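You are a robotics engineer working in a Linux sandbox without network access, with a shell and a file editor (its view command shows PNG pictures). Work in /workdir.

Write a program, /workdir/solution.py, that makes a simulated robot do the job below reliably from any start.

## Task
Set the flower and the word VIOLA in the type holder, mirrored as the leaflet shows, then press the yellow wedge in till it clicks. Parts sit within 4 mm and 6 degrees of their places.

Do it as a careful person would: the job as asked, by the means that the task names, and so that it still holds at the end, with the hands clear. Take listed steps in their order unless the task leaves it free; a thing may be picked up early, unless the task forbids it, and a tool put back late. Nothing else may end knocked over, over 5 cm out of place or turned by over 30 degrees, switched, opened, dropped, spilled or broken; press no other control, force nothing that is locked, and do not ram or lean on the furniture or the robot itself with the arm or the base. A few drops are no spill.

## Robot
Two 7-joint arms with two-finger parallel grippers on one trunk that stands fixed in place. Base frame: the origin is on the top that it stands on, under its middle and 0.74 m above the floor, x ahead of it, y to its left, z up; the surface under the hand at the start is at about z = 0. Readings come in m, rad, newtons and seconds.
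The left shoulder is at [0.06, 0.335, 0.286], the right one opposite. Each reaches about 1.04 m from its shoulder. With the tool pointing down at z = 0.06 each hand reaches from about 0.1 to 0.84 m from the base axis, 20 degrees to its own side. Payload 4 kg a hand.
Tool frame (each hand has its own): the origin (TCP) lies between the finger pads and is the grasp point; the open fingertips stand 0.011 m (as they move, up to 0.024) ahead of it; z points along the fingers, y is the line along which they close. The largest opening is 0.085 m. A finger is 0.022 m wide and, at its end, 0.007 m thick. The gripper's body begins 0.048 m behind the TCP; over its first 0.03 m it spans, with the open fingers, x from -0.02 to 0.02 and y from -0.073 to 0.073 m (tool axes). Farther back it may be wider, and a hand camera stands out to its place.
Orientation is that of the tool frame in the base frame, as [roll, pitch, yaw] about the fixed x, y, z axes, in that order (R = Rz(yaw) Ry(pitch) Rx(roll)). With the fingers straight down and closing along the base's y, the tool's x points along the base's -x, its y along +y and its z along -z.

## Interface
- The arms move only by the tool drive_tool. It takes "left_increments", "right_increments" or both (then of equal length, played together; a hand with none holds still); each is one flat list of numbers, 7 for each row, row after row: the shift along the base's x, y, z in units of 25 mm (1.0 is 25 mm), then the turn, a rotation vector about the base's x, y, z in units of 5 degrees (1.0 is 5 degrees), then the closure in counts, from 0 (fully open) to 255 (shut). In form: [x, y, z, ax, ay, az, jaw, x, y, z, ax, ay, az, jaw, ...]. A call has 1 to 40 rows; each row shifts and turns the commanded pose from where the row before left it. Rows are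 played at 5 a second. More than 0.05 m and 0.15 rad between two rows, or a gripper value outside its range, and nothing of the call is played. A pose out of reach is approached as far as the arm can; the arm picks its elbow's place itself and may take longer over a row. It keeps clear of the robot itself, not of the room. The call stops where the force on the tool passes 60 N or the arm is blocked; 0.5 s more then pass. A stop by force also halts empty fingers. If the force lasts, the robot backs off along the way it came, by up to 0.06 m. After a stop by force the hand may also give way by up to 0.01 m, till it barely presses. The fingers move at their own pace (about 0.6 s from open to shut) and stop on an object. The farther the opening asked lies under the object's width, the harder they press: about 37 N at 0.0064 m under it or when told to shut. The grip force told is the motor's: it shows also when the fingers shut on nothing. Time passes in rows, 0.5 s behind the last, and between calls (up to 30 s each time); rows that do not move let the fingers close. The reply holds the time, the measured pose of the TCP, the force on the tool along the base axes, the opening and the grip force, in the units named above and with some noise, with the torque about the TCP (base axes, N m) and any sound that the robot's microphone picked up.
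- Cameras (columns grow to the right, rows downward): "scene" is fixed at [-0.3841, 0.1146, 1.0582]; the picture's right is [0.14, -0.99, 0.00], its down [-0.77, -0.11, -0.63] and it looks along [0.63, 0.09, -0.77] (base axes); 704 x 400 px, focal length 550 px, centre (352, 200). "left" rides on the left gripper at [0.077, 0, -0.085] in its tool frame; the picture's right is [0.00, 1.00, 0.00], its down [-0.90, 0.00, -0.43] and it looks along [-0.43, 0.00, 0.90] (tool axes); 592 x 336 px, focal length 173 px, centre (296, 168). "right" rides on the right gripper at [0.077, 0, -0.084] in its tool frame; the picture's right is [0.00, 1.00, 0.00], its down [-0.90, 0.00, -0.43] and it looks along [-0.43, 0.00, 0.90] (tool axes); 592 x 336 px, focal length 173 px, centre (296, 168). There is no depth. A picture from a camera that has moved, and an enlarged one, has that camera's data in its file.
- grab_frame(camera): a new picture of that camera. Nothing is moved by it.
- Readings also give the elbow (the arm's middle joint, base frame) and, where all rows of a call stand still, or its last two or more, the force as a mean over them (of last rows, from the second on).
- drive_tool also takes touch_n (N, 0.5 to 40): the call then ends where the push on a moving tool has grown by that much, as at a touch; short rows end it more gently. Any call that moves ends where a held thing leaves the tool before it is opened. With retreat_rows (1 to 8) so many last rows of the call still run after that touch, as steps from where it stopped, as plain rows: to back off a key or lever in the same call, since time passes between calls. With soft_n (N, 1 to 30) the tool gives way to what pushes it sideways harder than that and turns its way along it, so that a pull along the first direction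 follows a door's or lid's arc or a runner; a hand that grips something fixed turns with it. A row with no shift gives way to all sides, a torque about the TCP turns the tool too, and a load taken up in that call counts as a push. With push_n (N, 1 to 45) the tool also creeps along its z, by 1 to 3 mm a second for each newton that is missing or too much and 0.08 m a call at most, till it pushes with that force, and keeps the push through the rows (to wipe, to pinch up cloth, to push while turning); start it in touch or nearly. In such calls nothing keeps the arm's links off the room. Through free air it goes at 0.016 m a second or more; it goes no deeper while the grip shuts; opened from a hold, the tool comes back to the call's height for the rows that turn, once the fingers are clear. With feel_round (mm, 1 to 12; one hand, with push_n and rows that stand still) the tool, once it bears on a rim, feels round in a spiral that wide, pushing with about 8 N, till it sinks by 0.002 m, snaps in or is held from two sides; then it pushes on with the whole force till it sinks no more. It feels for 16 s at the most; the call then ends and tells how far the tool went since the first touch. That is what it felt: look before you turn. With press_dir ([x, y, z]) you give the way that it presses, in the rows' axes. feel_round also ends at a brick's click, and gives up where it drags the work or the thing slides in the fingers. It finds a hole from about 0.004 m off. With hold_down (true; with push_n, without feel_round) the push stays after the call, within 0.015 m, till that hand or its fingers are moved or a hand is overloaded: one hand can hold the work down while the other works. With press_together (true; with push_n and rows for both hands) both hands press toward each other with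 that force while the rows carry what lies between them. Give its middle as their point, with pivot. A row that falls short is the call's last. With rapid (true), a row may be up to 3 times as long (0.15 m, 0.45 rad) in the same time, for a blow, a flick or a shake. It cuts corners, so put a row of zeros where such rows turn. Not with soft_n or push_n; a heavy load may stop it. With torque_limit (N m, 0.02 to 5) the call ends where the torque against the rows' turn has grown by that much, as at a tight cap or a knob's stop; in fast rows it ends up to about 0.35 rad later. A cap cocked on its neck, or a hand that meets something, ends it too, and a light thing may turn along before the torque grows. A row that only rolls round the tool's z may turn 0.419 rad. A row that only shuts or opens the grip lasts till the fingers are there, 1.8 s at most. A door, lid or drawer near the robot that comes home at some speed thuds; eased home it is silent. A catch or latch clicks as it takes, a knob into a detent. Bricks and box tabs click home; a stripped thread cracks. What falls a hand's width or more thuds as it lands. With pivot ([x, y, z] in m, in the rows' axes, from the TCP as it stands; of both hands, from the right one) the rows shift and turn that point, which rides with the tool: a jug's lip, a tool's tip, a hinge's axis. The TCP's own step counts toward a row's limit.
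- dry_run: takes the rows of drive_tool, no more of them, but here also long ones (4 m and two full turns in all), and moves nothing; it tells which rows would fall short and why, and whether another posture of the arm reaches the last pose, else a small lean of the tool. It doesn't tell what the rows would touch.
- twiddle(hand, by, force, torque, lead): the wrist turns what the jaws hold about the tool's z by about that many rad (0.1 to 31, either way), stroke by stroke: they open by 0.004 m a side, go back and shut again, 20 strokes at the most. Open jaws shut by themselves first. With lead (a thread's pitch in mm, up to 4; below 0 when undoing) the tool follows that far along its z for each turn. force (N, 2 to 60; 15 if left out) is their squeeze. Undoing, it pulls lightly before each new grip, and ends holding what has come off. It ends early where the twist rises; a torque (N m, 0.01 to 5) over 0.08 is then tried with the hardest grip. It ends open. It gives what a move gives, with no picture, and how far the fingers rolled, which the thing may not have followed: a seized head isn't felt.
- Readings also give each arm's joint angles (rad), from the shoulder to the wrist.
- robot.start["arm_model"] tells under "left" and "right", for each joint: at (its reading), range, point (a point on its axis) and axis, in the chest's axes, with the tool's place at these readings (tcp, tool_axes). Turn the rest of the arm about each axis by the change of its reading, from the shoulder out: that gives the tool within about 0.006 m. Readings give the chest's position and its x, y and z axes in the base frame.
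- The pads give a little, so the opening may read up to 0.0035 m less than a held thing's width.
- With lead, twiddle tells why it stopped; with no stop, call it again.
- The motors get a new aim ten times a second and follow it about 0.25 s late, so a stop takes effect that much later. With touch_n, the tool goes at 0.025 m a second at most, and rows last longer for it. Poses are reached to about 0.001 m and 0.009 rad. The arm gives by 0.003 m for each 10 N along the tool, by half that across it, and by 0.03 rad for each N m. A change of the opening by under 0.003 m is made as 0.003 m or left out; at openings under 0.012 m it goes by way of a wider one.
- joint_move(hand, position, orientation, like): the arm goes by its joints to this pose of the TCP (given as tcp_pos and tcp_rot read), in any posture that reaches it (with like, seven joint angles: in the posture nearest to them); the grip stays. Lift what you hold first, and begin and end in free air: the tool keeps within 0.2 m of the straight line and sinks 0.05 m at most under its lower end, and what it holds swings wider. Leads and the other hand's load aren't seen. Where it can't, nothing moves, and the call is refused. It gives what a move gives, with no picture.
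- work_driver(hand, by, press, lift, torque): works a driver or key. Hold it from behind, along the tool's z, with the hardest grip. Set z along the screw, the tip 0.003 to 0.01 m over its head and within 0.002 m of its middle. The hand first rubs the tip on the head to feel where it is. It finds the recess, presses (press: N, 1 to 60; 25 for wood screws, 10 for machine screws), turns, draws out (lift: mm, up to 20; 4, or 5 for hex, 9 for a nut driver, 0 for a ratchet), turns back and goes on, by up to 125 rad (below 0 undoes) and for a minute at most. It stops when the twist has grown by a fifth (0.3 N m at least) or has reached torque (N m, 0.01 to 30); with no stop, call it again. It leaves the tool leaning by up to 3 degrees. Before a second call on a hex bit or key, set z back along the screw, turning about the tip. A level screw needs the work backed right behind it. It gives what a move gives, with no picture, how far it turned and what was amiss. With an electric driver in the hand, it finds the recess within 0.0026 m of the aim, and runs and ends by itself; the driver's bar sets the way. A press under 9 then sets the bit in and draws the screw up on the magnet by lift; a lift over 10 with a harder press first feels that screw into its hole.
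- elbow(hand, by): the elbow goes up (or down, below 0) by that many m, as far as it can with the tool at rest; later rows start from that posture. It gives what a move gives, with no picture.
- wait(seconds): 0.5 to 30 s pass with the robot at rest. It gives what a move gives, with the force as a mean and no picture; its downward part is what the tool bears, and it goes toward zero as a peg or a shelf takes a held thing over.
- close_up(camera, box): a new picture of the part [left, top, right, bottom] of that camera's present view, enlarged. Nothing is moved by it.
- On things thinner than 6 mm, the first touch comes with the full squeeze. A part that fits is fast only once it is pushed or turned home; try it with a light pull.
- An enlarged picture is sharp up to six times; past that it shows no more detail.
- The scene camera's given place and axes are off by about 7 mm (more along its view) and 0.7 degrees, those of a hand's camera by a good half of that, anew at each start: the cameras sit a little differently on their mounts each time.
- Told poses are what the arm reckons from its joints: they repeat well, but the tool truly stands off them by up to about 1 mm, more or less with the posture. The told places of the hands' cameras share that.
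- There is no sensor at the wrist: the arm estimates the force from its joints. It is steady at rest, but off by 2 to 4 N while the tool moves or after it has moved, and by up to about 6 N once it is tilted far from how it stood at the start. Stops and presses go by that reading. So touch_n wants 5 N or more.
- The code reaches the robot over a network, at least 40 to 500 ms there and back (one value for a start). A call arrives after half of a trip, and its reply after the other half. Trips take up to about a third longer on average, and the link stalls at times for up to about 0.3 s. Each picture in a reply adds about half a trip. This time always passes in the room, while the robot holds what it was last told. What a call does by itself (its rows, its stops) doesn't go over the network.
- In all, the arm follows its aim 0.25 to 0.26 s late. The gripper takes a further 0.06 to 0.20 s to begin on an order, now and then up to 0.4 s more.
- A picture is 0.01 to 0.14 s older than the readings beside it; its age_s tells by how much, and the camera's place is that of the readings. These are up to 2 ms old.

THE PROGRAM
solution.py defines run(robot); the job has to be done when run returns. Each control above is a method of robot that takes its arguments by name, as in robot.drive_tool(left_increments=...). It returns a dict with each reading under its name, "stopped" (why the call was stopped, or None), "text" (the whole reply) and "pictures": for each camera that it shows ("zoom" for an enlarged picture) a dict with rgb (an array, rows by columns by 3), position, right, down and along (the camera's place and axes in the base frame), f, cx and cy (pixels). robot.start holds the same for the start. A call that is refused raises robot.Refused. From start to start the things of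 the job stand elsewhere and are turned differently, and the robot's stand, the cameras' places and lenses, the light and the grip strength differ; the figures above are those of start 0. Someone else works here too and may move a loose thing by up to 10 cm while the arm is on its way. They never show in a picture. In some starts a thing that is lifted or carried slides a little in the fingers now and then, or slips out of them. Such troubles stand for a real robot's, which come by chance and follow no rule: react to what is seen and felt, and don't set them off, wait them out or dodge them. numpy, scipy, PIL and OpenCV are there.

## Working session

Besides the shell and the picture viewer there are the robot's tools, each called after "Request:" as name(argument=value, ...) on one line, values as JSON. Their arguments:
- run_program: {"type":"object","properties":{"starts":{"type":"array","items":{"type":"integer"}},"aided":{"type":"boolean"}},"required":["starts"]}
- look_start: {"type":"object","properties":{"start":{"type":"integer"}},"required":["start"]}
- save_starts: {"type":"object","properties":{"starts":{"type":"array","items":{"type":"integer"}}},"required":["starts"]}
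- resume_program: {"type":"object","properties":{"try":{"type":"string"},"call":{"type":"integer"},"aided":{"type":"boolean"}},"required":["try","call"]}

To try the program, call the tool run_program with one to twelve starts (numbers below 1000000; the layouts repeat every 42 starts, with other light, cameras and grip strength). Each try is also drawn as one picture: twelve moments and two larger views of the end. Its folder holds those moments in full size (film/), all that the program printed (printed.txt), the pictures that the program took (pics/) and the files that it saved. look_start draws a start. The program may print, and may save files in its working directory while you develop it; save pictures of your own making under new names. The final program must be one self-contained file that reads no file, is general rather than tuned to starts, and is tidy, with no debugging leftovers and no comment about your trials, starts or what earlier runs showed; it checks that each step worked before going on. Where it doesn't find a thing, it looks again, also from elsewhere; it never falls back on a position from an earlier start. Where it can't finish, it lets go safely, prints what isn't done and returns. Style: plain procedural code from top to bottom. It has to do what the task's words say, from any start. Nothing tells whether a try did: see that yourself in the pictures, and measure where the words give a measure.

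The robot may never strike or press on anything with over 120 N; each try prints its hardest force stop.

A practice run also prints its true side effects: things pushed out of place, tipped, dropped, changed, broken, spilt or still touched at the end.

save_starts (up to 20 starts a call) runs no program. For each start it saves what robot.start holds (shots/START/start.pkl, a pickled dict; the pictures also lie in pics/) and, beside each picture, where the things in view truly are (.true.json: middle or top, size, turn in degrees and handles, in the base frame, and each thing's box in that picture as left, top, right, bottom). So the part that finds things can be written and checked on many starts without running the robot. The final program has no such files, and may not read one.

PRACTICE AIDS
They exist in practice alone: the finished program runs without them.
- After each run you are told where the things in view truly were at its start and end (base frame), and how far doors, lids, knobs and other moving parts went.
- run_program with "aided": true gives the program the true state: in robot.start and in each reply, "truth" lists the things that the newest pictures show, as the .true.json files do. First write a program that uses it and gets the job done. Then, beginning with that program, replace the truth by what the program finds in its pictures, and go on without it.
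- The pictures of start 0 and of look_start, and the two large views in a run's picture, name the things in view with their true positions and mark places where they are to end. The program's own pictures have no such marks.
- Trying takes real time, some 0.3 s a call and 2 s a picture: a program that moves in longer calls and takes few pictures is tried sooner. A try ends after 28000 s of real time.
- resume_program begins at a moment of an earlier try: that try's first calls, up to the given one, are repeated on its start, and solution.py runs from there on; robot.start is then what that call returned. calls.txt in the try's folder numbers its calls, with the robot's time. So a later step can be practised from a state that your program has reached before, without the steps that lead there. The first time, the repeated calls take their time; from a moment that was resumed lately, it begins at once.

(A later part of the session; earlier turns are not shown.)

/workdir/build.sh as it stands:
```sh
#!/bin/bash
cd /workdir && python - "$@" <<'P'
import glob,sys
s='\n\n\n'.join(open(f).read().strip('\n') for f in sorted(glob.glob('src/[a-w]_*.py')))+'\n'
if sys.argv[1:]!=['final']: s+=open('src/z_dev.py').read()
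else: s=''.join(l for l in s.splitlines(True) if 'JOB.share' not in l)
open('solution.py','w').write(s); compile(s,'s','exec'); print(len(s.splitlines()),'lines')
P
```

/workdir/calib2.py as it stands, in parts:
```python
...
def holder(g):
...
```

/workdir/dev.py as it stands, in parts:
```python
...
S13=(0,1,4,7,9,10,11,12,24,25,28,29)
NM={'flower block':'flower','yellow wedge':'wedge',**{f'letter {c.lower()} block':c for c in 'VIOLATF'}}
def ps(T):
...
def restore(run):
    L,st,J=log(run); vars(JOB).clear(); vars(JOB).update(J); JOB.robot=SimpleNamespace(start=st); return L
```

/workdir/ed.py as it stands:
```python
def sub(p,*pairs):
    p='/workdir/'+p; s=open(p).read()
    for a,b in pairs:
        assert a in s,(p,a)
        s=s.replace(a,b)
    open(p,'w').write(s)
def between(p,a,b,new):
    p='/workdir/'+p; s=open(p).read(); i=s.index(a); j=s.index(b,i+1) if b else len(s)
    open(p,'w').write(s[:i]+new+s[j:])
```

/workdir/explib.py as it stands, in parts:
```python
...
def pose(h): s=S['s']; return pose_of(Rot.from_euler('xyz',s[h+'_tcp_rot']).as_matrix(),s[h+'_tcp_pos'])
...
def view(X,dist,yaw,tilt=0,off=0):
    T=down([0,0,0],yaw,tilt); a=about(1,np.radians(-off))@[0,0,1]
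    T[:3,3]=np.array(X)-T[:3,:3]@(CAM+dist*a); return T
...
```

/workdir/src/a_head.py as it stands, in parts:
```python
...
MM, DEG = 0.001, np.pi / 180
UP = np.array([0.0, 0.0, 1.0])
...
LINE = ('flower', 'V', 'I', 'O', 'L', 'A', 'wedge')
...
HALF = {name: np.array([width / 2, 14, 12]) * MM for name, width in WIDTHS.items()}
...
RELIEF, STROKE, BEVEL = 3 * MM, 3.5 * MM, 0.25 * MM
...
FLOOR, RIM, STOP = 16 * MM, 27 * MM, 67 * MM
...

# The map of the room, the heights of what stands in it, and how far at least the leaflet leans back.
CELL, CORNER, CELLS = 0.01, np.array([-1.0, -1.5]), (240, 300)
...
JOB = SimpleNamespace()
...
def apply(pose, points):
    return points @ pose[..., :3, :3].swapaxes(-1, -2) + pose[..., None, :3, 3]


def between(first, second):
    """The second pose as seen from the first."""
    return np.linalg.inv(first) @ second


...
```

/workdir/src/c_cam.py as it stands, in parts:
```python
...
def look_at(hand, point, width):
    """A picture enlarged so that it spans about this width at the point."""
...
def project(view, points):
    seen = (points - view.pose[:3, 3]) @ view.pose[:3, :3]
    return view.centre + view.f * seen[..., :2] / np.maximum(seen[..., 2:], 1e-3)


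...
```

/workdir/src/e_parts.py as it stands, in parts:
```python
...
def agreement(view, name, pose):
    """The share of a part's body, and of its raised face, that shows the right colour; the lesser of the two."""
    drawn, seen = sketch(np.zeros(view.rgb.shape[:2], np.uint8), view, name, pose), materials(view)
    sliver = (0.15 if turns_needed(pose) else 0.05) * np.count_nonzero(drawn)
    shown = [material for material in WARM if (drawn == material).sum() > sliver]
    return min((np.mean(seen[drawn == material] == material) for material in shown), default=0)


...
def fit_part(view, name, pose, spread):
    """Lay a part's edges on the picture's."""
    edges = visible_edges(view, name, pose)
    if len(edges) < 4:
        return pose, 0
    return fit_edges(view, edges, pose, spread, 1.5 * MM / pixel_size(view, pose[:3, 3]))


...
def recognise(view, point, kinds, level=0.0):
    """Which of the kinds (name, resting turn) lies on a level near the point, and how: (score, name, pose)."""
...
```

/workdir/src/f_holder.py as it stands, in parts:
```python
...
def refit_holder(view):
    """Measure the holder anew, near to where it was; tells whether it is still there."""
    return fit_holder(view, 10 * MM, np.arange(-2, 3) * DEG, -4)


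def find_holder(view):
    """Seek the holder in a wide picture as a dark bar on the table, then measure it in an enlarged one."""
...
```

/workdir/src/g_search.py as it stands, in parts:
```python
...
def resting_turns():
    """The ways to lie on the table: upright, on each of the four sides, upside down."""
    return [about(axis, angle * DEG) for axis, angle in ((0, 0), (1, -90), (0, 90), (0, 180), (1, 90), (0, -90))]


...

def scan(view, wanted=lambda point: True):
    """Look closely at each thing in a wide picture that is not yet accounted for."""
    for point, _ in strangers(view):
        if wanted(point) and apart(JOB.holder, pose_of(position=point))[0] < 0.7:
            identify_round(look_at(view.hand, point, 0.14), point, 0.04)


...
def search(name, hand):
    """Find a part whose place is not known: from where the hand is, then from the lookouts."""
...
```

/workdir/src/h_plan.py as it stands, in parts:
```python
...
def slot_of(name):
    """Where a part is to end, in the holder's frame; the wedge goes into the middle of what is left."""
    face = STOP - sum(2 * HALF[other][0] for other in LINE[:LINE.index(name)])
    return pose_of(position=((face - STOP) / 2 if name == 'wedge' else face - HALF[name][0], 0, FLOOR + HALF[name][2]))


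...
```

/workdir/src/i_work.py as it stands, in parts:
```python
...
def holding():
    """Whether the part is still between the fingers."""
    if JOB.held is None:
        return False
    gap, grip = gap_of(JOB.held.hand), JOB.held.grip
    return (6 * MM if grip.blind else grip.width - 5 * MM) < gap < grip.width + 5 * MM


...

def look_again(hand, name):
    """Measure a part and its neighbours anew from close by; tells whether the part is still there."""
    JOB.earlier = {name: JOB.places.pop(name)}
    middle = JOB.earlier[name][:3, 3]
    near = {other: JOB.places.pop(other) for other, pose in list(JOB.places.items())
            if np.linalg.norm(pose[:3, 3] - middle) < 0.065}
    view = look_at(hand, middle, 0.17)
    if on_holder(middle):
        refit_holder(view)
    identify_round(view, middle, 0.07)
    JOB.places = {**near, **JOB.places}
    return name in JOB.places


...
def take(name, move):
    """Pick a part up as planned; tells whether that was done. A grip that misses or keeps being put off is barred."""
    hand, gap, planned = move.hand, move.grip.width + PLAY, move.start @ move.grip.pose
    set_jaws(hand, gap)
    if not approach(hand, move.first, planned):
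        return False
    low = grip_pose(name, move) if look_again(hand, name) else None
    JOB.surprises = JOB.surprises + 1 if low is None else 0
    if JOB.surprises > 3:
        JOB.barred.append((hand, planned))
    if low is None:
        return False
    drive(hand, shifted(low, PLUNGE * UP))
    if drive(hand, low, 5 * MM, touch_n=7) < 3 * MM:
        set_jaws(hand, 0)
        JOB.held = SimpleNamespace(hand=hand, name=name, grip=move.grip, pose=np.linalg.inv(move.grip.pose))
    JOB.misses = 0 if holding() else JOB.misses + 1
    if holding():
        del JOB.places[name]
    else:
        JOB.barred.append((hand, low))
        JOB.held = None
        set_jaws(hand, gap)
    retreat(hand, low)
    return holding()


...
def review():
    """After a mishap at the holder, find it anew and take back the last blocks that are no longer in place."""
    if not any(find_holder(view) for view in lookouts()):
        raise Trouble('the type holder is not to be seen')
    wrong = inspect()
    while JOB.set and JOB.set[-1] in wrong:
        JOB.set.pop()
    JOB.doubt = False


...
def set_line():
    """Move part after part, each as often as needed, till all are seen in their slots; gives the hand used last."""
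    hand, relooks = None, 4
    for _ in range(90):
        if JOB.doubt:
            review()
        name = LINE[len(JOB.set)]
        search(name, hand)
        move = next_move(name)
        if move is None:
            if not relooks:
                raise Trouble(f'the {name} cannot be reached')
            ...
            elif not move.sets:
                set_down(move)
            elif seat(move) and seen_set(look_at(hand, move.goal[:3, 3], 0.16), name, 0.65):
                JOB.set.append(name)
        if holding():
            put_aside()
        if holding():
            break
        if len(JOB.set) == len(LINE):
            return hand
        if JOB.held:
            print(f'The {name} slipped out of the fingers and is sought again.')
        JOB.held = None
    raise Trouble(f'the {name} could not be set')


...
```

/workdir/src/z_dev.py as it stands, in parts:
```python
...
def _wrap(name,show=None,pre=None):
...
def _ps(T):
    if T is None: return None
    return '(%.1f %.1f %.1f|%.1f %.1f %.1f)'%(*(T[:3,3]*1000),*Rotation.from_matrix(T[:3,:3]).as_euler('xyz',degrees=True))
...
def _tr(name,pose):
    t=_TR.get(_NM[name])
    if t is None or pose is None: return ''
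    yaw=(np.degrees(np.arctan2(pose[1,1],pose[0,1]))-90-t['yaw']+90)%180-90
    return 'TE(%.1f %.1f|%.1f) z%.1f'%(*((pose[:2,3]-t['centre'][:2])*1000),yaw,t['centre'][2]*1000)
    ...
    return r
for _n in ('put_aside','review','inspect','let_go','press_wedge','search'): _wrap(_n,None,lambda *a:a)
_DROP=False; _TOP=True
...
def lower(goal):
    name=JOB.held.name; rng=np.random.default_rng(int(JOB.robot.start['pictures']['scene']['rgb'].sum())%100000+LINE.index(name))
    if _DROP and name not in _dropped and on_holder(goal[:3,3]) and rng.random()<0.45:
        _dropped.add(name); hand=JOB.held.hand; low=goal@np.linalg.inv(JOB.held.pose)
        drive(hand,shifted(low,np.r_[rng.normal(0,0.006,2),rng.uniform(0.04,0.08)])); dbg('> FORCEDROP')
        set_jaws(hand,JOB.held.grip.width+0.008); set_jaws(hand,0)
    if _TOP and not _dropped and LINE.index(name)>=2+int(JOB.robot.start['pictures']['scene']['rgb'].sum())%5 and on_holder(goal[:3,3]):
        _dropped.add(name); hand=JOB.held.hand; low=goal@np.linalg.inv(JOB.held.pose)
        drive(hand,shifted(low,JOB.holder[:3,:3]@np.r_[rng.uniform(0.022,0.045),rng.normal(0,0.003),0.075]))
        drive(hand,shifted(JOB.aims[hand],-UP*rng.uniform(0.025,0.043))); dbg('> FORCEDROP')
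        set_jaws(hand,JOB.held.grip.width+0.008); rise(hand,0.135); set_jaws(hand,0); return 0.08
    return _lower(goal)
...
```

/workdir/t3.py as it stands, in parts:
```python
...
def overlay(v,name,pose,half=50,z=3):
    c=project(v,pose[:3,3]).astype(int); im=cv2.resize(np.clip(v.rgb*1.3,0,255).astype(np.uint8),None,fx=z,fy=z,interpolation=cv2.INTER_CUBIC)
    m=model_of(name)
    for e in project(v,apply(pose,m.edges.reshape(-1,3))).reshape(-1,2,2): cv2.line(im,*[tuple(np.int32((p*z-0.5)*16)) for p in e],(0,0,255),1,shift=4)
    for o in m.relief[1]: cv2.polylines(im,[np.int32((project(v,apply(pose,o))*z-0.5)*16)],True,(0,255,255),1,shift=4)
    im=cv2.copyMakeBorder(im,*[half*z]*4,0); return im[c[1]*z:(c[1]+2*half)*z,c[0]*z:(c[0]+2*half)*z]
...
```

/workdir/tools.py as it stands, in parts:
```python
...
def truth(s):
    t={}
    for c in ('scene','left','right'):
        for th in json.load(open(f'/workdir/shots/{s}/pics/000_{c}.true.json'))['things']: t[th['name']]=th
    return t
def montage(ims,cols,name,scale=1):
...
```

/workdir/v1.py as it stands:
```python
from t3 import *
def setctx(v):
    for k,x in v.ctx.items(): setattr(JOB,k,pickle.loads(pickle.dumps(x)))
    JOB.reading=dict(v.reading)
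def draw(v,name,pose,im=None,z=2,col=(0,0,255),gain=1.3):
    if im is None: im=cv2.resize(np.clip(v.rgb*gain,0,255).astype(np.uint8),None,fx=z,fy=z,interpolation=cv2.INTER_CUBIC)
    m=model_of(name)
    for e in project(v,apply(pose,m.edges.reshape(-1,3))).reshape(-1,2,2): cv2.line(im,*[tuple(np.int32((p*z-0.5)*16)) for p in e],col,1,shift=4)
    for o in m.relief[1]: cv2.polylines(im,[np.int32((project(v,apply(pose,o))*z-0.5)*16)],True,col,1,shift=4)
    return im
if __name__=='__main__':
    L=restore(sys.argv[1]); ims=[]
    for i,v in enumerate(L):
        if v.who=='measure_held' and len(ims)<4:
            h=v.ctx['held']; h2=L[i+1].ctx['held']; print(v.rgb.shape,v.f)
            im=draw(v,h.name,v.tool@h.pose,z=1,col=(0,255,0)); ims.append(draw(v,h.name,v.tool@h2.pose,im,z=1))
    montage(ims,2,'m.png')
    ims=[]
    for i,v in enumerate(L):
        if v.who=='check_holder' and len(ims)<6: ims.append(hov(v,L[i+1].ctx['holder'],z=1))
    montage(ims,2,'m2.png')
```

```bash
cd /workdir; cat dev.py; nproc; cat > t50.py <<'P'
from v1 import *
from multiprocessing import Pool
TOP=FLOOR+24*MM+RELIEF
def line_fit(view,name):
    kinds=[(name,t) for t in resting_turns()[:4 if name=='wedge' else 6]]
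    fits=[recognise(view,apply(JOB.holder@slot_of(o),26*MM*UP)[0],kinds,TOP) for o in JOB.set]
    return max(fits,key=lambda f:f[0])
def one(a):
    run,t0,nmax=a; out=[]; ims=[]
    try: L=restore(run)
    except Exception as e: return [repr(e)],[]
    for i,v in enumerate(L[:-1]):
        if v.t>t0 and v.who in('find_holder','look_again') and v.ctx['set'] and len(out)<nmax:
            setctx(v); JOB.holder=L[i+1].ctx['holder']
            if len(JOB.set)==7: continue
            name=LINE[len(JOB.set)]; JOB.places.pop(name,None); JOB.earlier={}
            p=project(v,apply(JOB.holder@slot_of(JOB.set[-1]),26*MM*UP)[0])
            if not (0<p[0]<592 and 0<p[1]<336): continue
            t=time.time(); s,n,pose=line_fit(v,name); t=time.time()-t
            tr=v.truth.get({'flower':'flower block','wedge':'yellow wedge'}.get(name,f'letter {name.lower()} block'))
            c=np.array(tr['centre']) if tr else np.full(3,np.nan)
            out.append(f'{run} {v.name} {v.who[:4]} {name} score {s*1e6:.0f} agr {agreement(v,n,pose):.2f} sh {fit_part(v,n,pose,np.zeros(6))[1]:.2f} err {((pose[:3,3]-c)*1000).round()} z {c[2]*1000:.0f} t{t:.1f}')
            ims.append(overlay(v,n,pose,60,2))
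    return out,ims
if __name__=='__main__':
    jobs=[('031_start106',160,5),('031_start107',290,5),('031_start109',368,5),('031_start111',175,5),('031_start110',200,5)]
    ims=[]
    for o,i in Pool(4).map(one,jobs): print('\n'.join(o)); ims+=i
    montage(ims,6,'m.png')
P
python t50.py 2>&1 | tail -40
```

```text
import glob,pickle,sys,time
from tools import *
def src(*names):
    return ''.join(open('/workdir/src/'+n+'.py').read() for n in names)
ALL=sorted(os.path.basename(f)[:-3] for f in glob.glob('/workdir/src/[a-w]_*.py'))
exec(compile(src(*ALL),'prog','exec'))
S13=(0,1,4,7,9,10,11,12,24,25,28,29)
NM={'flower block':'flower','yellow wedge':'wedge',**{f'letter {c.lower()} block':c for c in 'VIOLATF'}}
def ps(T):
    if T is None: return None
    return '(%.1f %.1f %.1f|%.1f %.1f %.1f)'%(*(T[:3,3]*1000),*Rotation.from_matrix(T[:3,:3]).as_euler('xyz',degrees=True))
def true_pose(t):
    c=np.array(t['centre']); R=about(2,t['yaw']*DEG)
    if 'wedge' in t['name']: return pose_of(R@about(1,-90*DEG),[c[0],c[1],0.008])
    if 'holder' in t['name']: return pose_of(R,[c[0],c[1],0])
    return pose_of(R,[c[0],c[1],0.012])
def restore(run):
    L,st,J=log(run); vars(JOB).clear(); vars(JOB).update(J); JOB.robot=SimpleNamespace(start=st); return L
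2
031_start106 31l find I score 1557 agr 0.54 sh 0.83 err [ 1. -1. -1.] z 56 t2.7
031_start106 34l find I score 718 agr 0.96 sh 0.54 err [ 1. -6. -7.] z 56 t2.3
031_start106 40l find I score 2290 agr 0.55 sh 0.83 err [ 1.  0. -1.] z 56 t2.6
031_start106 42l find I score 1426 agr 0.59 sh 0.83 err [-0.  0. -1.] z 56 t2.7
031_start106 47l find I score 1920 agr 0.49 sh 0.73 err [ 1.  1. -1.] z 56 t2.3
031_start107 48l find wedge score 4209 agr 0.95 sh 0.64 err [ 1.  1. -0.] z 51 t5.8
031_start107 51r find wedge score 3752 agr 1.00 sh 0.80 err [-1. -1. -0.] z 51 t3.8
031_start107 56r find wedge score 3404 agr 1.00 sh 1.00 err [-0. -1. -0.] z 51 t5.2
031_start107 59r find wedge score 3857 agr 1.00 sh 0.86 err [-0. -1. -0.] z 51 t3.2
031_start107 63r find wedge score 3479 agr 1.00 sh 0.86 err [-1. -2. -0.] z 51 t2.7
031_start109 54l find wedge score 1957 agr 0.95 sh 0.67 err [ 3. -0. -1.] z 58 t6.2
031_start109 60l find wedge score 1951 agr 0.96 sh 0.64 err [ 2. -0. -1.] z 58 t4.8
031_start109 66l find wedge score 1961 agr 0.96 sh 0.67 err [ 2. -0. -1.] z 58 t4.8
031_start109 72l find wedge score 1978 agr 0.95 sh 0.62 err [ 2. -0. -1.] z 58 t2.6
031_start109 78l find wedge score 1957 agr 0.95 sh 0.64 err [ 2. -1. -1.] z 58 t2.7
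031_start111 33l look O score 2689 agr 0.88 sh 0.46 err [-1. -0. -1.] z 56 t3.7
031_start111 36l find O score 2733 agr 0.72 sh 0.67 err [ 2. -0. -1.] z 56 t2.8
031_start111 38l find O score 3096 agr 0.71 sh 0.83 err [ 1. -2. -1.] z 56 t3.6
031_start111 42l find O score 3481 agr 0.72 sh 0.89 err [ 2.  1. -1.] z 56 t3.4
031_start111 44l find O score 3079 agr 0.72 sh 0.86 err [-2. -1. -1.] z 56 t3.4
EOFError('Ran out of input')
```

```bash
cd /workdir; cat > t51.py <<'P'
from t50 import *
import re
if __name__=='__main__':
    runs=[os.path.basename(d) for p in ('025','026','028','029','030') for d in sorted(glob.glob(f'runs/{p}_*'))]
    runs=[r for r in runs if os.path.exists(f'runs/{r}/out.txt') and re.search('left the tool|FORCEDROP|SHIFTED',open(f'runs/{r}/out.txt').read())]
    print(len(runs))
    for o,i in Pool(2).imap(one,[(r,30,5) for r in runs]):
        if o: print('\n'.join(o),flush=True)
P
timeout 560 python t51.py > o1.txt 2>&1; wc -l o1.txt; sort -k6 -n -r o1.txt | head -30
```

```text
44 o1.txt
029_start98 39l find I score 1254 agr 0.16 sh 0.53 err [ 35. 120.  36.] z 13 t1.2
029_start98 43l find I score 1231 agr 0.24 sh 0.37 err [ 35. 132.  36.] z 13 t1.2
029_start98 37l find I score 1042 agr 0.26 sh 0.40 err [ 33. 127.  36.] z 13 t1.2
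029_start98 31l find I score 922 agr 0.28 sh 0.23 err [ 32. 126.  45.] z 13 t1.2
029_start98 33l find I score 852 agr 0.23 sh 0.50 err [ 38. 121.  36.] z 13 t1.2
030_start100 40l find I score 116 agr 0.62 sh 0.43 err [-96. 187.  45.] z 13 t1.3
030_start98 39l find I score 104 agr 0.50 sh 0.57 err [-10. 160.  45.] z 13 t1.2
026_start90 59r look O score 16 agr 0.71 sh 0.00 err [-32. -53.  22.] z 33 t1.8
030_start100 52l find O score 13 agr 0.70 sh 0.53 err [-51. 227.  44.] z 13 t1.8
26
030_start105 47l find I score -24 agr 0.34 sh 0.37 err [-100. -136.   44.] z 13 t1.2
030_start103 29l find I score -25 agr 0.40 sh 0.41 err [-126. -165.   44.] z 13 t1.3
029_start96 31l find I score -30 agr 0.54 sh 0.37 err [-148.  229.   45.] z 13 t1.2
030_start100 76l find A score -54 agr 0.53 sh 0.33 err [   5. -111.   45.] z 13 t3.1
030_start104 31l find I score -56 agr 0.33 sh 0.50 err [-143. -176.   44.] z 13 t1.2
030_start99 33l find I score -70 agr 0.49 sh 0.43 err [-128.  203.   44.] z 13 t1.1
029_start96 43l find O score -81 agr 0.65 sh 0.53 err [-84. 144.  45.] z 13 t1.8
029_start97 38l find I score -91 agr 0.36 sh 0.43 err [-169. -118.   45.] z 13 t1.2
029_start95 69l find wedge score -91 agr 0.31 sh 0.32 err [-101.   63.   43.] z 15 t2.7
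029_start96 51l find O score -97 agr 0.64 sh 0.42 err [-20. 146.  45.] z 13 t1.9
030_start98 55l find L score -145 agr 0.84 sh 0.48 err [-143.  -28.   45.] z 13 t2.3
030_start102 51l find wedge score -147 agr 0.27 sh 0.44 err [ -54. -132.   49.] z 8 t2.8
030_start104 63l find L score -167 agr 0.25 sh 0.48 err [-145. -175.   44.] z 13 t2.4
030_start102 42l find A score -201 agr 0.74 sh 0.58 err [  7. -63.  45.] z 13 t3.0
029_start97 64l find L score -233 agr 0.34 sh 0.55 err [-170. -119.   45.] z 13 t2.4
030_start101 63l find L score -243 agr 0.40 sh 0.44 err [-165.    0.   44.] z 13 t2.4
026_start90 41l find V score -250 agr 0.32 sh 0.67 err [-561. -331.   47.] z 11 t0.6
026_start90 32l find V score -254 agr 0.37 sh 0.55 err [-552. -325.   46.] z 11 t0.6
029_start97 50l find O score -264 agr 0.62 sh 0.56 err [-154.  -72.   45.] z 13 t1.8
030_start105 73l find wedge score -287 agr 0.00 sh 0.44 err [-145.  -44.   43.] z 15 t2.6
```

```bash
cd /workdir; for d in runs/02[3-9]_* runs/030_*; do [ -f $d/out.txt ] && echo "$(grep -c -E '^ *[0-9.]+ next_move' $d/out.txt) $(tail -1 $d/out.txt | awk '{print $1}') $d"; done | sort -n -r | head -12; cat runs/031_start110/printed.txt; tail -3 runs/031_start110/calls.txt | cut -c1-200
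```

```text
90 1197.7 runs/025_start66
34 901.2 runs/023_start55
32 1066.7 runs/024_start44
27 918.5 runs/024_start55
26 920.4 runs/024_start48
26 750.9 runs/024_start46
21 921.9 runs/023_start43
21 852.1 runs/023_start51
21 775.8 runs/023_start42
20 636.1 runs/023_start57
19 553.5 runs/024_start49
18 635.3 runs/024_start52
The L slipped out of the fingers and is sought again.
Not done, because the L cannot be reached. Still to set: L, A, wedge.
2507 3669.4 s joint_move
2508 3670.7 s drive_tool
2509 3672.0 s drive_tool
```

```bash
cd /workdir; python - <<'P'
from ed import *
sub('src/g_search.py',
('''def scan(view, wanted''','''def identify_on_line(view, name):
    """Note a part that has fallen on top of the blocks already set, if a close picture shows it there."""
    kinds = [(name, turn) for turn in resting_turns()]
    for other in JOB.set:
        top = apply(JOB.holder @ slot_of(other), (HALF[other] + RELIEF) * UP)[0]
        yield recognise(view, top + 12 * MM * UP, kinds, top[2])


def scan(view, wanted'''))
between('src/g_search.py','def identify_on_line','def scan(view','''def identify_on_line(view, name):
    """Note a part that has fallen on top of the blocks already set, if a close picture shows it there."""
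    kinds = [(name, turn) for turn in resting_turns()]
    tops = [apply(JOB.holder @ slot_of(other), (HALF[other] + RELIEF) * UP)[0] for other in JOB.set]
    fits = [recognise(view, top + 12 * MM * UP, kinds, top[2]) for top in tops]
    score, _, pose = max(fits, key=lambda fit: fit[0], default=(0, name, None))
    if score > 500 * MM ** 2 and agreement(view, name, pose) > 0.4:
        JOB.places[name] = pose


''')
sub('src/g_search.py',
('''        find_holder(view)
        scan(view)
''','''        find_holder(view)
        identify_on_line(look_at(view.hand, JOB.holder[:3, 3], 0.3), name)
        scan(view)
'''))
sub('src/i_work.py',
('''        refit_holder(view)
    identify_round''','''        refit_holder(view)
        identify_on_line(view, name)
    identify_round'''),
('for _ in range(90):','for _ in range(60):'),
('''        if holding():
            break
        if len(JOB.set) == len(LINE):
            return hand
''','''        if len(JOB.set) == len(LINE):
            return hand
        if holding() or JOB.reading['t'] > PATIENCE:
            break
'''))
sub('src/a_head.py',
('''# The map of the room,''','''# The time in seconds after which no further attempt is begun.
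PATIENCE = 2000

# The map of the room,'''))
sub('src/z_dev.py',("for _n in ('put_aside'","_wrap('identify_on_line',lambda r,v,n:(n,_ps(JOB.places.get(n)),_tr(n,JOB.places.get(n))))\nfor _n in ('put_aside'"))
P
./build.sh
```

```text
1587 lines
```

Request:
run_program(starts=[106,107,109,110,111], aided=true)

```text
start 106: the program ran to its end; ended at 497 s after 272 calls; force stops 0; side effects: none; picture: runs/032_start106/film.png
truly, at the start (base frame, m): type holder middle [0.295, 0.08, 0.014], turned -64.0 degrees; flower block middle [0.381, 0.319, 0.013], turned 156.0 degrees; letter v block middle [0.509, 0.218, 0.013], turned 102.0 degrees; letter i block middle [0.512, 0.346, 0.013], turned -121.0 degrees; letter o block middle [0.444, 0.181, 0.013], turned 67.0 degrees; letter l block middle [0.331, 0.28, 0.013], turned -45.0 degrees; letter a block middle [0.395, 0.126, 0.013], turned 92.0 degrees; yellow wedge middle [0.186, 0.322, 0.008], turned -116.0 degrees; letter t block middle [0.437, 0.397, 0.013], turned -131.0 degrees; leaflet middle [0.598, 0.05, 0.133], turned -132.0 degrees; letter f block middle [0.14, 0.1, 0.013], turned -141.0 degrees
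truly, at the end (base frame, m): type holder middle [0.295, 0.08, 0.014], turned -64.0 degrees; flower block middle [0.32, 0.029, 0.029], turned -64.0 degrees; letter v block middle [0.311, 0.048, 0.029], turned -64.0 degrees; letter i block middle [0.303, 0.063, 0.029], turned 116.0 degrees; letter o block middle [0.295, 0.079, 0.029], turned 116.0 degrees; letter l block middle [0.287, 0.097, 0.029], turned -64.0 degrees; letter a block middle [0.279, 0.114, 0.029], turned -64.0 degrees; yellow wedge middle [0.269, 0.133, 0.031], turned -64.0 degrees
The I slipped out of the fingers and is sought again.
The line is set and the wedge has clicked.

start 107: the program ran to its end; ended at 419 s after 277 calls; force stops 0; side effects: none; picture: runs/032_start107/film.png
truly, at the start (base frame, m): type holder middle [0.283, -0.116, 0.014], turned 94.0 degrees; flower block middle [0.182, -0.276, 0.013], turned -172.0 degrees; letter v block middle [0.387, -0.172, 0.013], turned 78.0 degrees; letter i block middle [0.392, -0.119, 0.013], turned 168.0 degrees; letter o block middle [0.122, -0.005, 0.013], turned 157.0 degrees; letter l block middle [0.346, -0.347, 0.013], turned 179.0 degrees; letter a block middle [0.177, -0.224, 0.013], turned -13.0 degrees; yellow wedge middle [0.429, -0.015, 0.008], turned -117.0 degrees; letter t block middle [0.228, 0.09, 0.013], turned -86.0 degrees; leaflet middle [0.643, -0.153, 0.133], turned -92.0 degrees; yellow sieve middle [0.158, -0.785, 0.014], turned -90.0 degrees; letter f block middle [0.228, -0.33, 0.013], turned -96.0 degrees; leaflet middle [0.447, -1.0, 0.133], turned -90.0 degrees
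truly, at the end (base frame, m): type holder middle [0.283, -0.116, 0.014], turned 94.0 degrees; flower block middle [0.279, -0.06, 0.029], turned 94.0 degrees; letter v block middle [0.28, -0.081, 0.029], turned 94.0 degrees; letter i block middle [0.281, -0.098, 0.029], turned -86.0 degrees; letter o block middle [0.282, -0.115, 0.029], turned 94.0 degrees; letter l block middle [0.283, -0.135, 0.029], turned 94.0 degrees; letter a block middle [0.285, -0.155, 0.029], turned 93.0 degrees; yellow wedge middle [0.286, -0.175, 0.031], turned 94.0 degrees
The A slipped out of the fingers and is sought again.
The line is set and the wedge has clicked.

start 109: the program ran to its end; ended at 405 s after 287 calls; force stops 0; side effects: none; picture: runs/032_start109/film.png
truly, at the start (base frame, m): type holder middle [0.179, 0.001, 0.014], turned 174.0 degrees; flower block middle [0.249, -0.215, 0.013], turned 72.0 degrees; letter v block middle [0.243, 0.121, 0.013], turned -26.0 degrees; letter i block middle [0.255, -0.086, 0.013], turned -130.0 degrees; letter o block middle [0.28, -0.147, 0.013], turned 118.0 degrees; letter l block middle [0.209, -0.116, 0.013], turned 167.0 degrees; letter a block middle [0.174, -0.216, 0.013], turned -164.0 degrees; yellow wedge middle [0.321, 0.15, 0.008], turned -34.0 degrees; leaflet middle [0.566, -0.133, 0.133], turned -81.0 degrees; letter t block middle [0.178, 0.14, 0.013], turned -86.0 degrees; letter f block middle [0.178, -0.28, 0.013], turned -96.0 degrees
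truly, at the end (base frame, m): type holder middle [0.179, 0.001, 0.014], turned 174.0 degrees; flower block middle [0.123, 0.007, 0.029], turned 174.0 degrees; letter v block middle [0.144, 0.004, 0.029], turned 174.0 degrees; letter i block middle [0.161, 0.003, 0.029], turned 174.0 degrees; letter o block middle [0.178, 0.002, 0.029], turned 174.0 degrees; letter l block middle [0.198, -0.001, 0.029], turned 174.0 degrees; letter a block middle [0.217, -0.002, 0.029], turned 175.0 degrees; yellow wedge middle [0.238, -0.005, 0.031], turned 175.0 degrees
The A slipped out of the fingers and is sought again.
The line is set and the wedge has clicked.

start 110: the program ran to its end; ended at 414 s after 257 calls; force stops 0; side effects: none; picture: runs/032_start110/film.png
truly, at the start (base frame, m): type holder middle [0.219, -0.062, 0.014], turned -94.0 degrees; flower block middle [0.312, -0.048, 0.013], turned -40.0 degrees; letter v block middle [0.225, 0.12, 0.013], turned 162.0 degrees; letter i block middle [-0.022, -0.168, 0.013], turned 111.0 degrees; letter o block middle [0.123, 0.033, 0.013], turned 110.0 degrees; letter l block middle [0.116, -0.069, 0.013], turned -156.0 degrees; letter a block middle [0.279, -0.194, 0.013], turned 3.0 degrees; yellow wedge middle [0.321, 0.075, 0.008], turned 77.0 degrees; leaflet middle [0.542, -0.075, 0.133], turned -104.0 degrees; letter t block middle [0.178, 0.14, 0.013], turned -86.0 degrees
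truly, at the end (base frame, m): type holder middle [0.219, -0.062, 0.014], turned -94.0 degrees; flower block middle [0.215, -0.118, 0.029], turned -94.0 degrees; letter v block middle [0.217, -0.097, 0.029], turned -94.0 degrees; letter i block middle [0.218, -0.08, 0.029], turned 86.0 degrees; letter o block middle [0.219, -0.063, 0.029], turned 86.0 degrees; letter l block middle [0.22, -0.043, 0.029], turned -94.0 degrees; letter a block middle [0.222, -0.023, 0.029], turned -93.0 degrees; yellow wedge middle [0.223, -0.003, 0.031], turned -93.0 degrees
The L slipped out of the fingers and is sought again.
The line is set and the wedge has clicked.

start 111: the program ran to its end; ended at 436 s after 276 calls; force stops 0; side effects: none; picture: runs/032_start111/film.png
truly, at the start (base frame, m): type holder middle [0.339, 0.273, 0.014], turned -146.0 degrees; flower block middle [0.189, 0.334, 0.013], turned -21.0 degrees; letter v block middle [0.244, 0.306, 0.013], turned 93.0 degrees; letter o block middle [0.164, 0.266, 0.013], turned -15.0 degrees; letter l block middle [0.378, 0.159, 0.013], turned 124.0 degrees; letter a block middle [0.243, 0.164, 0.013], turned -125.0 degrees; yellow wedge middle [0.123, 0.164, 0.008], turned -117.0 degrees; leaflet middle [0.49, 0.003, 0.133], turned -144.0 degrees; letter t block middle [0.437, 0.398, 0.013], turned -131.0 degrees; letter f block middle [0.14, 0.1, 0.013], turned -141.0 degrees
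truly, at the end (base frame, m): type holder middle [0.339, 0.273, 0.014], turned -146.0 degrees; flower block middle [0.293, 0.241, 0.029], turned -146.0 degrees; letter v block middle [0.31, 0.254, 0.029], turned -146.0 degrees; letter i block middle [0.324, 0.263, 0.029], turned 35.0 degrees; letter o block middle [0.338, 0.273, 0.029], turned -145.0 degrees; letter l block middle [0.355, 0.284, 0.029], turned -145.0 degrees; letter a block middle [0.371, 0.295, 0.029], turned -144.0 degrees; yellow wedge middle [0.388, 0.307, 0.031], turned -145.0 degrees
The O slipped out of the fingers and is sought again.
The line is set and the wedge has clicked.
```

```bash
cd /workdir; python sm.py 032 | sed -E 's/>inspect( ok\([^)]*\)){7}/>inspect7/; s/>inspect( ok\([^)]*\))*/>insp/g' | cut -c1-600; grep -h identify_on_line runs/032*/out.txt
```

```text
032_start106  fl0:-0.3/-0.0 Vl0:-0.4/-0.64
  130:I[l 0] >FORCEDROP noseat 167:[lx 0 BLIND45] >put_aside h-0.0 >review >insp 210:[l 0] h-0.3 ok(-0.0) Ol0:0.1/0.0 Ll-10:-0.6/0.34
  319:A[l 0] notake 340:[l -10] notake 343:[l 0] h0.5 ok(0.0)
  381:w[l 50>-40] h-0.4 431:[r 0] h0.7 ok(0.0) >press_wedge {['heard: snap']} >insp7 >let_go END t496.6 cpu38
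032_start107  fl-10:-0.6/0.0 Vr0:-0.5/-0.0 Ir0:0.1/-1.33 Or0:-0.7/-0.66 Lr0:-0.2/0.0
  186:A[l 0] >FORCEDROP noseat 220:[lx 0 BLIND45] >put_aside h8.8 >review >insp 252:[l 50>-40] h-0.1 292:[r 0] h-0.8 ok(-0.0)
  333:w[l -40>50] h1.4 378:[l 0] h-0.2 ok(0.0) >press_wedge {['heard: snap']} >insp7 >let_go END t419.4 cpu42
032_start109 
  25:f[l 0] notake 49:[l -10] notake 51:[l 0] h0.4 ok(-0.0)
  81:V[r 0] slid(0.0,-2.5,-0) h-0.1 ok(-0.0) Ir0:0.2/-0.33
  152:O[l 0] DQ h-0.3 ok(-0.0) Ll0:0.1/0.0
  209:A[l 0] >FORCEDROP noseat 232:[lx 0 BLIND45] >put_aside h0.8 >review >insp 268:[r 0] h-0.4 ok(-0.67)
  298:w[r 0>0] h-1.5 320:[r -40>50] slid(-3.0,0.0,-0) h3.7 356:[l 0] h1.2 ok(0.0) >press_wedge {['heard: snap']} >insp7 >let_go END t405.1 cpu45
032_start110  fl0:-1.1/-0.0 Vl-10:-0.3/0.0 Il0:0.3/-0.31 Or30:-1.2/0.0
  179:L[l 10] >FORCEDROP noseat 222:[lx 0 BLIND45] >put_aside h0.6 >review >insp 260:[l 0] h-0.2 ok(-0.32) Al0:-0.8/0.0
  330:w[l -40>50] h2.1 369:[l 0] h0.7 ok(0.0) >press_wedge {['heard: snap']} >insp7 >let_go END t413.5 cpu46
032_start111  fr-10:-0.8/0.0 Vr0:-0.6/-0.33 Il0:-0.0/-0.33
  152:O[r -10] >FORCEDROP noseat 191:[lx -40>50] h2.7 231:[lx -40>50] h0.8 270:[l 10] h-0.2 ok(0.63) Ll0:-0.5/-0.0 Ar10:-0.6/-0.63
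  362:w[r -40>50] h0.6 391:[l 0] h1.0 ok(0.0) >press_wedge {['heard: snap']} >insp7 >let_go END t435.8 cpu33
 167.4 identify_on_line ('I', '(316.9 41.1 54.7|0.0 0.0 117.2)', 'TE(0.9 0.1|-1.8) z56.0') 
 181.2 identify_on_line ('I', '(316.1 40.6 54.8|0.0 -0.0 118.5)', 'TE(0.1 -0.4|-0.5) z56.0') 
 223.9 identify_on_line ('A', None, '') cpu 2.7
 232.5 identify_on_line ('A', '(202.4 6.3 54.7|0.0 0.0 174.5)', 'TE(2.4 2.3|1.5) z56.0') cpu 2.7
 243.0 identify_on_line ('A', '(201.6 5.2 54.8|-0.0 -0.0 173.3)', 'TE(1.6 1.2|0.3) z56.0') cpu 2.8
 221.5 identify_on_line ('L', '(222.6 -64.2 54.8|-0.0 -0.0 -93.3)', 'TE(3.6 0.8|0.7) z56.0') cpu 2.3
 233.2 identify_on_line ('L', '(219.5 -66.7 54.8|-0.0 -0.0 -93.7)', 'TE(0.5 -1.7|0.3) z56.0') cpu 2.1
```

```bash
cd /workdir; sed -i "s/LINE.index(name)>=2+int(JOB.robot.start\['pictures'\]\['scene'\]\['rgb'\].sum())%5/LINE.index(name)>=(3,5,6,6)[int(JOB.robot.start['pictures']['scene']['rgb'].sum())%4]/" src/z_dev.py; grep -n '_TOP and' src/z_dev.py; ./build.sh
```

```text
85:    if _TOP and not _dropped and LINE.index(name)>=(3,5,6,6)[int(JOB.robot.start['pictures']['scene']['rgb'].sum())%4] and on_holder(goal[:3,3]):
1587 lines
```

Request:
run_program(starts=[112,113,114,115,116,117,118,119], aided=true)

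```text
start 112: the program ran to its end; ended at 468 s after 303 calls; force stops 0; side effects: none; picture: runs/033_start112/film.png
truly, at the start (base frame, m): type holder middle [0.203, 0.154, 0.014], turned -98.0 degrees; flower block middle [0.309, 0.194, 0.013], turned -147.0 degrees; letter v block middle [0.314, 0.139, 0.013], turned 125.0 degrees; letter i block middle [0.234, -0.075, 0.013], turned -177.0 degrees; letter o block middle [0.181, 0.438, 0.013], turned 81.0 degrees; letter l block middle [0.117, 0.157, 0.013], turned 85.0 degrees; yellow wedge middle [0.068, 0.139, 0.008], turned -84.0 degrees; leaflet middle [0.505, 0.252, 0.133], turned -92.0 degrees; letter f block middle [0.178, -0.03, 0.013], turned -96.0 degrees; letter t block middle [0.178, 0.39, 0.013], turned -86.0 degrees
truly, at the end (base frame, m): type holder middle [0.203, 0.154, 0.014], turned -98.0 degrees; flower block middle [0.196, 0.098, 0.029], turned -98.0 degrees; letter v block middle [0.198, 0.119, 0.029], turned -98.0 degrees; letter i block middle [0.2, 0.135, 0.029], turned -98.0 degrees; letter o block middle [0.203, 0.153, 0.029], turned -98.0 degrees; letter l block middle [0.205, 0.173, 0.029], turned -98.0 degrees; letter a block middle [0.207, 0.192, 0.029], turned -98.0 degrees; yellow wedge middle [0.21, 0.212, 0.031], turned 82.0 degrees
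The A slipped out of the fingers and is sought again.
The line is set and the wedge has clicked.

start 113: the program ran to its end; ended at 467 s after 292 calls; force stops 0; side effects: none; picture: runs/033_start113/film.png
truly, at the start (base frame, m): type holder middle [0.275, 0.501, 0.014], turned -24.0 degrees; flower block middle [0.28, 0.202, 0.013], turned -122.0 degrees; letter v block middle [0.248, 0.095, 0.013], turned -92.0 degrees; letter i block middle [0.161, 0.022, 0.013], turned 72.0 degrees; letter o block middle [0.176, 0.155, 0.013], turned -151.0 degrees; letter l block middle [0.423, 0.191, 0.013], turned -68.0 degrees; letter a block middle [0.09, 0.084, 0.013], turned 11.0 degrees; yellow wedge middle [0.293, 0.384, 0.008], turned -76.0 degrees; leaflet middle [0.584, 0.052, 0.133], turned -89.0 degrees; letter f block middle [0.178, -0.03, 0.013], turned -96.0 degrees; letter t block middle [0.178, 0.39, 0.013], turned -86.0 degrees
truly, at the end (base frame, m): type holder middle [0.275, 0.501, 0.014], turned -24.0 degrees; flower block middle [0.327, 0.478, 0.029], turned -24.0 degrees; letter v block middle [0.307, 0.486, 0.029], turned -24.0 degrees; letter i block middle [0.292, 0.493, 0.029], turned 156.0 degrees; letter o block middle [0.276, 0.5, 0.029], turned 156.0 degrees; letter l block middle [0.258, 0.509, 0.029], turned -24.0 degrees; letter a block middle [0.24, 0.517, 0.029], turned -24.0 degrees; yellow wedge middle [0.221, 0.525, 0.031], turned 156.0 degrees
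The A slipped out of the fingers and is sought again.
The A slipped out of the fingers and is sought again.
The line is set and the wedge has clicked.

start 114: the program ran to its end; ended at 486 s after 301 calls; force stops 0; side effects: none; picture: runs/033_start114/film.png
truly, at the start (base frame, m): type holder middle [0.166, -0.128, 0.014], turned -106.0 degrees; flower block middle [0.291, -0.047, 0.013], turned -17.0 degrees; letter v block middle [0.304, -0.221, 0.013], turned 116.0 degrees; letter i block middle [0.334, -0.143, 0.013], turned 92.0 degrees; letter o block middle [0.036, -0.245, 0.013], turned -169.0 degrees; letter l block middle [0.288, -0.138, 0.013], turned -124.0 degrees; letter a block middle [0.234, -0.31, 0.013], turned 15.0 degrees; yellow wedge middle [0.252, 0.066, 0.008], turned -109.0 degrees; leaflet middle [0.535, -0.095, 0.133], turned -103.0 degrees
truly, at the end (base frame, m): type holder middle [0.166, -0.128, 0.014], turned -106.0 degrees; flower block middle [0.15, -0.182, 0.029], turned -106.0 degrees; letter v block middle [0.157, -0.162, 0.029], turned -106.0 degrees; letter i block middle [0.161, -0.146, 0.029], turned -106.0 degrees; letter o block middle [0.166, -0.129, 0.029], turned -106.0 degrees; letter l block middle [0.171, -0.109, 0.029], turned -106.0 degrees; letter a block middle [0.177, -0.091, 0.029], turned -106.0 degrees; yellow wedge middle [0.183, -0.071, 0.031], turned 75.0 degrees
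The wedge slipped out of the fingers and is sought again.
The wedge slipped out of the fingers and is sought again.
The wedge slipped out of the fingers and is sought again.
The line is set and the wedge has clicked.

start 115: the program ran to its end; ended at 468 s after 304 calls; force stops 0; side effects: none; picture: runs/033_start115/film.png
truly, at the start (base frame, m): type holder middle [0.223, 0.022, 0.014], turned -108.0 degrees; flower block middle [0.306, 0.246, 0.013], turned -91.0 degrees; letter v block middle [0.293, 0.18, 0.013], turned -106.0 degrees; letter i block middle [0.37, 0.202, 0.013], turned 86.0 degrees; letter o block middle [0.45, 0.279, 0.013], turned 139.0 degrees; letter l block middle [0.325, -0.069, 0.013], turned 153.0 degrees; letter a block middle [0.398, 0.031, 0.013], turned -22.0 degrees; yellow wedge middle [0.309, -0.216, 0.008], turned 17.0 degrees; leaflet middle [0.583, -0.047, 0.133], turned -93.0 degrees; letter f block middle [0.228, -0.13, 0.013], turned -96.0 degrees; letter t block middle [0.228, 0.29, 0.013], turned -86.0 degrees
truly, at the end (base frame, m): type holder middle [0.223, 0.022, 0.014], turned -108.0 degrees; flower block middle [0.205, -0.031, 0.029], turned -108.0 degrees; letter v block middle [0.212, -0.011, 0.029], turned -108.0 degrees; letter i block middle [0.217, 0.005, 0.029], turned 72.0 degrees; letter o block middle [0.222, 0.022, 0.029], turned 72.0 degrees; letter l block middle [0.228, 0.041, 0.029], turned -108.0 degrees; letter a block middle [0.235, 0.059, 0.029], turned -108.0 degrees; yellow wedge middle [0.241, 0.079, 0.031], turned 72.0 degrees
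The O slipped out of the fingers and is sought again.
The line is set and the wedge has clicked.

start 116: the program ran to its end; ended at 492 s after 266 calls; force stops 0; side effects: none; picture: runs/033_start116/film.png
truly, at the start (base frame, m): type holder middle [0.284, 0.237, 0.014], turned -126.0 degrees; flower block middle [0.551, 0.39, 0.013], turned -110.0 degrees; letter v block middle [0.421, 0.185, 0.013], turned 144.0 degrees; letter i block middle [0.357, 0.106, 0.013], turned -165.0 degrees; letter o block middle [0.223, 0.099, 0.013], turned 127.0 degrees; letter l block middle [0.092, 0.162, 0.013], turned -130.0 degrees; letter a block middle [0.363, 0.169, 0.013], turned 135.0 degrees; yellow wedge middle [0.502, 0.333, 0.008], turned 91.0 degrees; leaflet middle [0.57, 0.03, 0.133], turned -122.0 degrees; letter t block middle [0.437, 0.398, 0.013], turned -131.0 degrees; letter f block middle [0.14, 0.1, 0.013], turned -141.0 degrees
truly, at the end (base frame, m): type holder middle [0.284, 0.237, 0.014], turned -126.0 degrees; flower block middle [0.251, 0.192, 0.029], turned -126.0 degrees; letter v block middle [0.264, 0.209, 0.029], turned -126.0 degrees; letter i block middle [0.273, 0.223, 0.029], turned -126.0 degrees; letter o block middle [0.283, 0.237, 0.029], turned 54.0 degrees; letter l block middle [0.295, 0.253, 0.029], turned -125.0 degrees; letter a block middle [0.306, 0.269, 0.029], turned -126.0 degrees; yellow wedge middle [0.319, 0.285, 0.031], turned -126.0 degrees
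The V slipped out of the fingers and is sought again.
The A slipped out of the fingers and is sought again.
The line is set and the wedge has clicked.

start 117: the program ran to its end; ended at 388 s after 262 calls; force stops 0; side effects: none; picture: runs/033_start117/film.png
truly, at the start (base frame, m): type holder middle [0.305, 0.363, 0.014], turned -37.0 degrees; flower block middle [0.256, 0.133, 0.013], turned -81.0 degrees; letter v block middle [0.423, 0.269, 0.013], turned -126.0 degrees; letter i block middle [0.255, 0.291, 0.013], turned 2.0 degrees; letter o block middle [0.412, 0.191, 0.013], turned -126.0 degrees; letter l block middle [0.134, 0.229, 0.013], turned 19.0 degrees; letter a block middle [0.345, 0.17, 0.013], turned -40.0 degrees; yellow wedge middle [0.494, 0.331, 0.008], turned -142.0 degrees; letter t block middle [0.437, 0.398, 0.013], turned -131.0 degrees; leaflet middle [0.638, 0.054, 0.133], turned -137.0 degrees; letter f block middle [0.14, 0.1, 0.013], turned -141.0 degrees
truly, at the end (base frame, m): type holder middle [0.306, 0.363, 0.014], turned -37.0 degrees; flower block middle [0.35, 0.328, 0.029], turned -37.0 degrees; letter v block middle [0.333, 0.342, 0.029], turned -37.0 degrees; letter i block middle [0.32, 0.352, 0.029], turned -36.0 degrees; letter o block middle [0.306, 0.362, 0.029], turned -36.0 degrees; letter l block middle [0.29, 0.374, 0.029], turned -37.0 degrees; letter a block middle [0.275, 0.386, 0.029], turned -37.0 degrees; yellow wedge middle [0.258, 0.398, 0.031], turned -38.0 degrees
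The O slipped out of the fingers and is sought again.
The line is set and the wedge has clicked.

start 118: the program ran to its end; ended at 591 s after 344 calls; force stops 0; side effects: none; picture: runs/033_start118/film.png
truly, at the start (base frame, m): type holder middle [0.296, 0.242, 0.014], turned -135.0 degrees; flower block middle [0.272, 0.435, 0.013], turned -177.0 degrees; letter v block middle [0.221, 0.298, 0.013], turned -166.0 degrees; letter i block middle [0.398, 0.227, 0.013], turned 179.0 degrees; letter o block middle [0.508, 0.374, 0.013], turned -136.0 degrees; letter l block middle [0.394, 0.168, 0.013], turned -116.0 degrees; letter a block middle [0.246, 0.352, 0.013], turned 164.0 degrees; yellow wedge middle [0.483, 0.202, 0.008], turned -160.0 degrees; leaflet middle [0.594, 0.039, 0.133], turned -144.0 degrees; letter f block middle [0.14, 0.1, 0.013], turned -141.0 degrees; letter t block middle [0.437, 0.397, 0.013], turned -131.0 degrees
truly, at the end (base frame, m): type holder middle [0.296, 0.242, 0.014], turned -135.0 degrees; flower block middle [0.256, 0.202, 0.029], turned -135.0 degrees; letter v block middle [0.271, 0.217, 0.029], turned -135.0 degrees; letter i block middle [0.283, 0.229, 0.029], turned -135.0 degrees; letter o block middle [0.295, 0.241, 0.029], turned -135.0 degrees; letter l block middle [0.31, 0.255, 0.029], turned -135.0 degrees; letter a block middle [0.323, 0.269, 0.029], turned -135.0 degrees; yellow wedge middle [0.337, 0.284, 0.031], turned -135.0 degrees
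The wedge slipped out of the fingers and is sought again.
The wedge slipped out of the fingers and is sought again.
The wedge slipped out of the fingers and is sought again.
The line is set and the wedge has clicked.

start 119: the program ran to its end; ended at 372 s after 268 calls; force stops 0; side effects: none; picture: runs/033_start119/film.png
truly, at the start (base frame, m): type holder middle [0.238, -0.12, 0.014], turned -90.0 degrees; flower block middle [0.353, -0.03, 0.013], turned 60.0 degrees; letter v block middle [0.308, 0.182, 0.013], turned -69.0 degrees; letter i block middle [0.268, -0.269, 0.013], turned 115.0 degrees; letter o block middle [0.08, -0.105, 0.013], turned 13.0 degrees; letter l block middle [0.148, -0.158, 0.013], turned -12.0 degrees; letter a block middle [0.164, -0.248, 0.013], turned -108.0 degrees; yellow wedge middle [0.37, -0.19, 0.008], turned 83.0 degrees; leaflet middle [0.597, -0.049, 0.133], turned -88.0 degrees; letter f block middle [0.228, -0.33, 0.013], turned -96.0 degrees; letter t block middle [0.228, 0.09, 0.013], turned -86.0 degrees
truly, at the end (base frame, m): type holder middle [0.238, -0.12, 0.014], turned -90.0 degrees; flower block middle [0.238, -0.176, 0.029], turned -90.0 degrees; letter v block middle [0.238, -0.155, 0.029], turned -90.0 degrees; letter i block middle [0.238, -0.138, 0.029], turned 90.0 degrees; letter o block middle [0.238, -0.121, 0.029], turned 90.0 degrees; letter l block middle [0.238, -0.101, 0.029], turned -90.0 degrees; letter a block middle [0.238, -0.081, 0.029], turned -91.0 degrees; yellow wedge middle [0.238, -0.061, 0.031], turned -90.0 degrees
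The A slipped out of the fingers and is sought again.
The line is set and the wedge has clicked.
```

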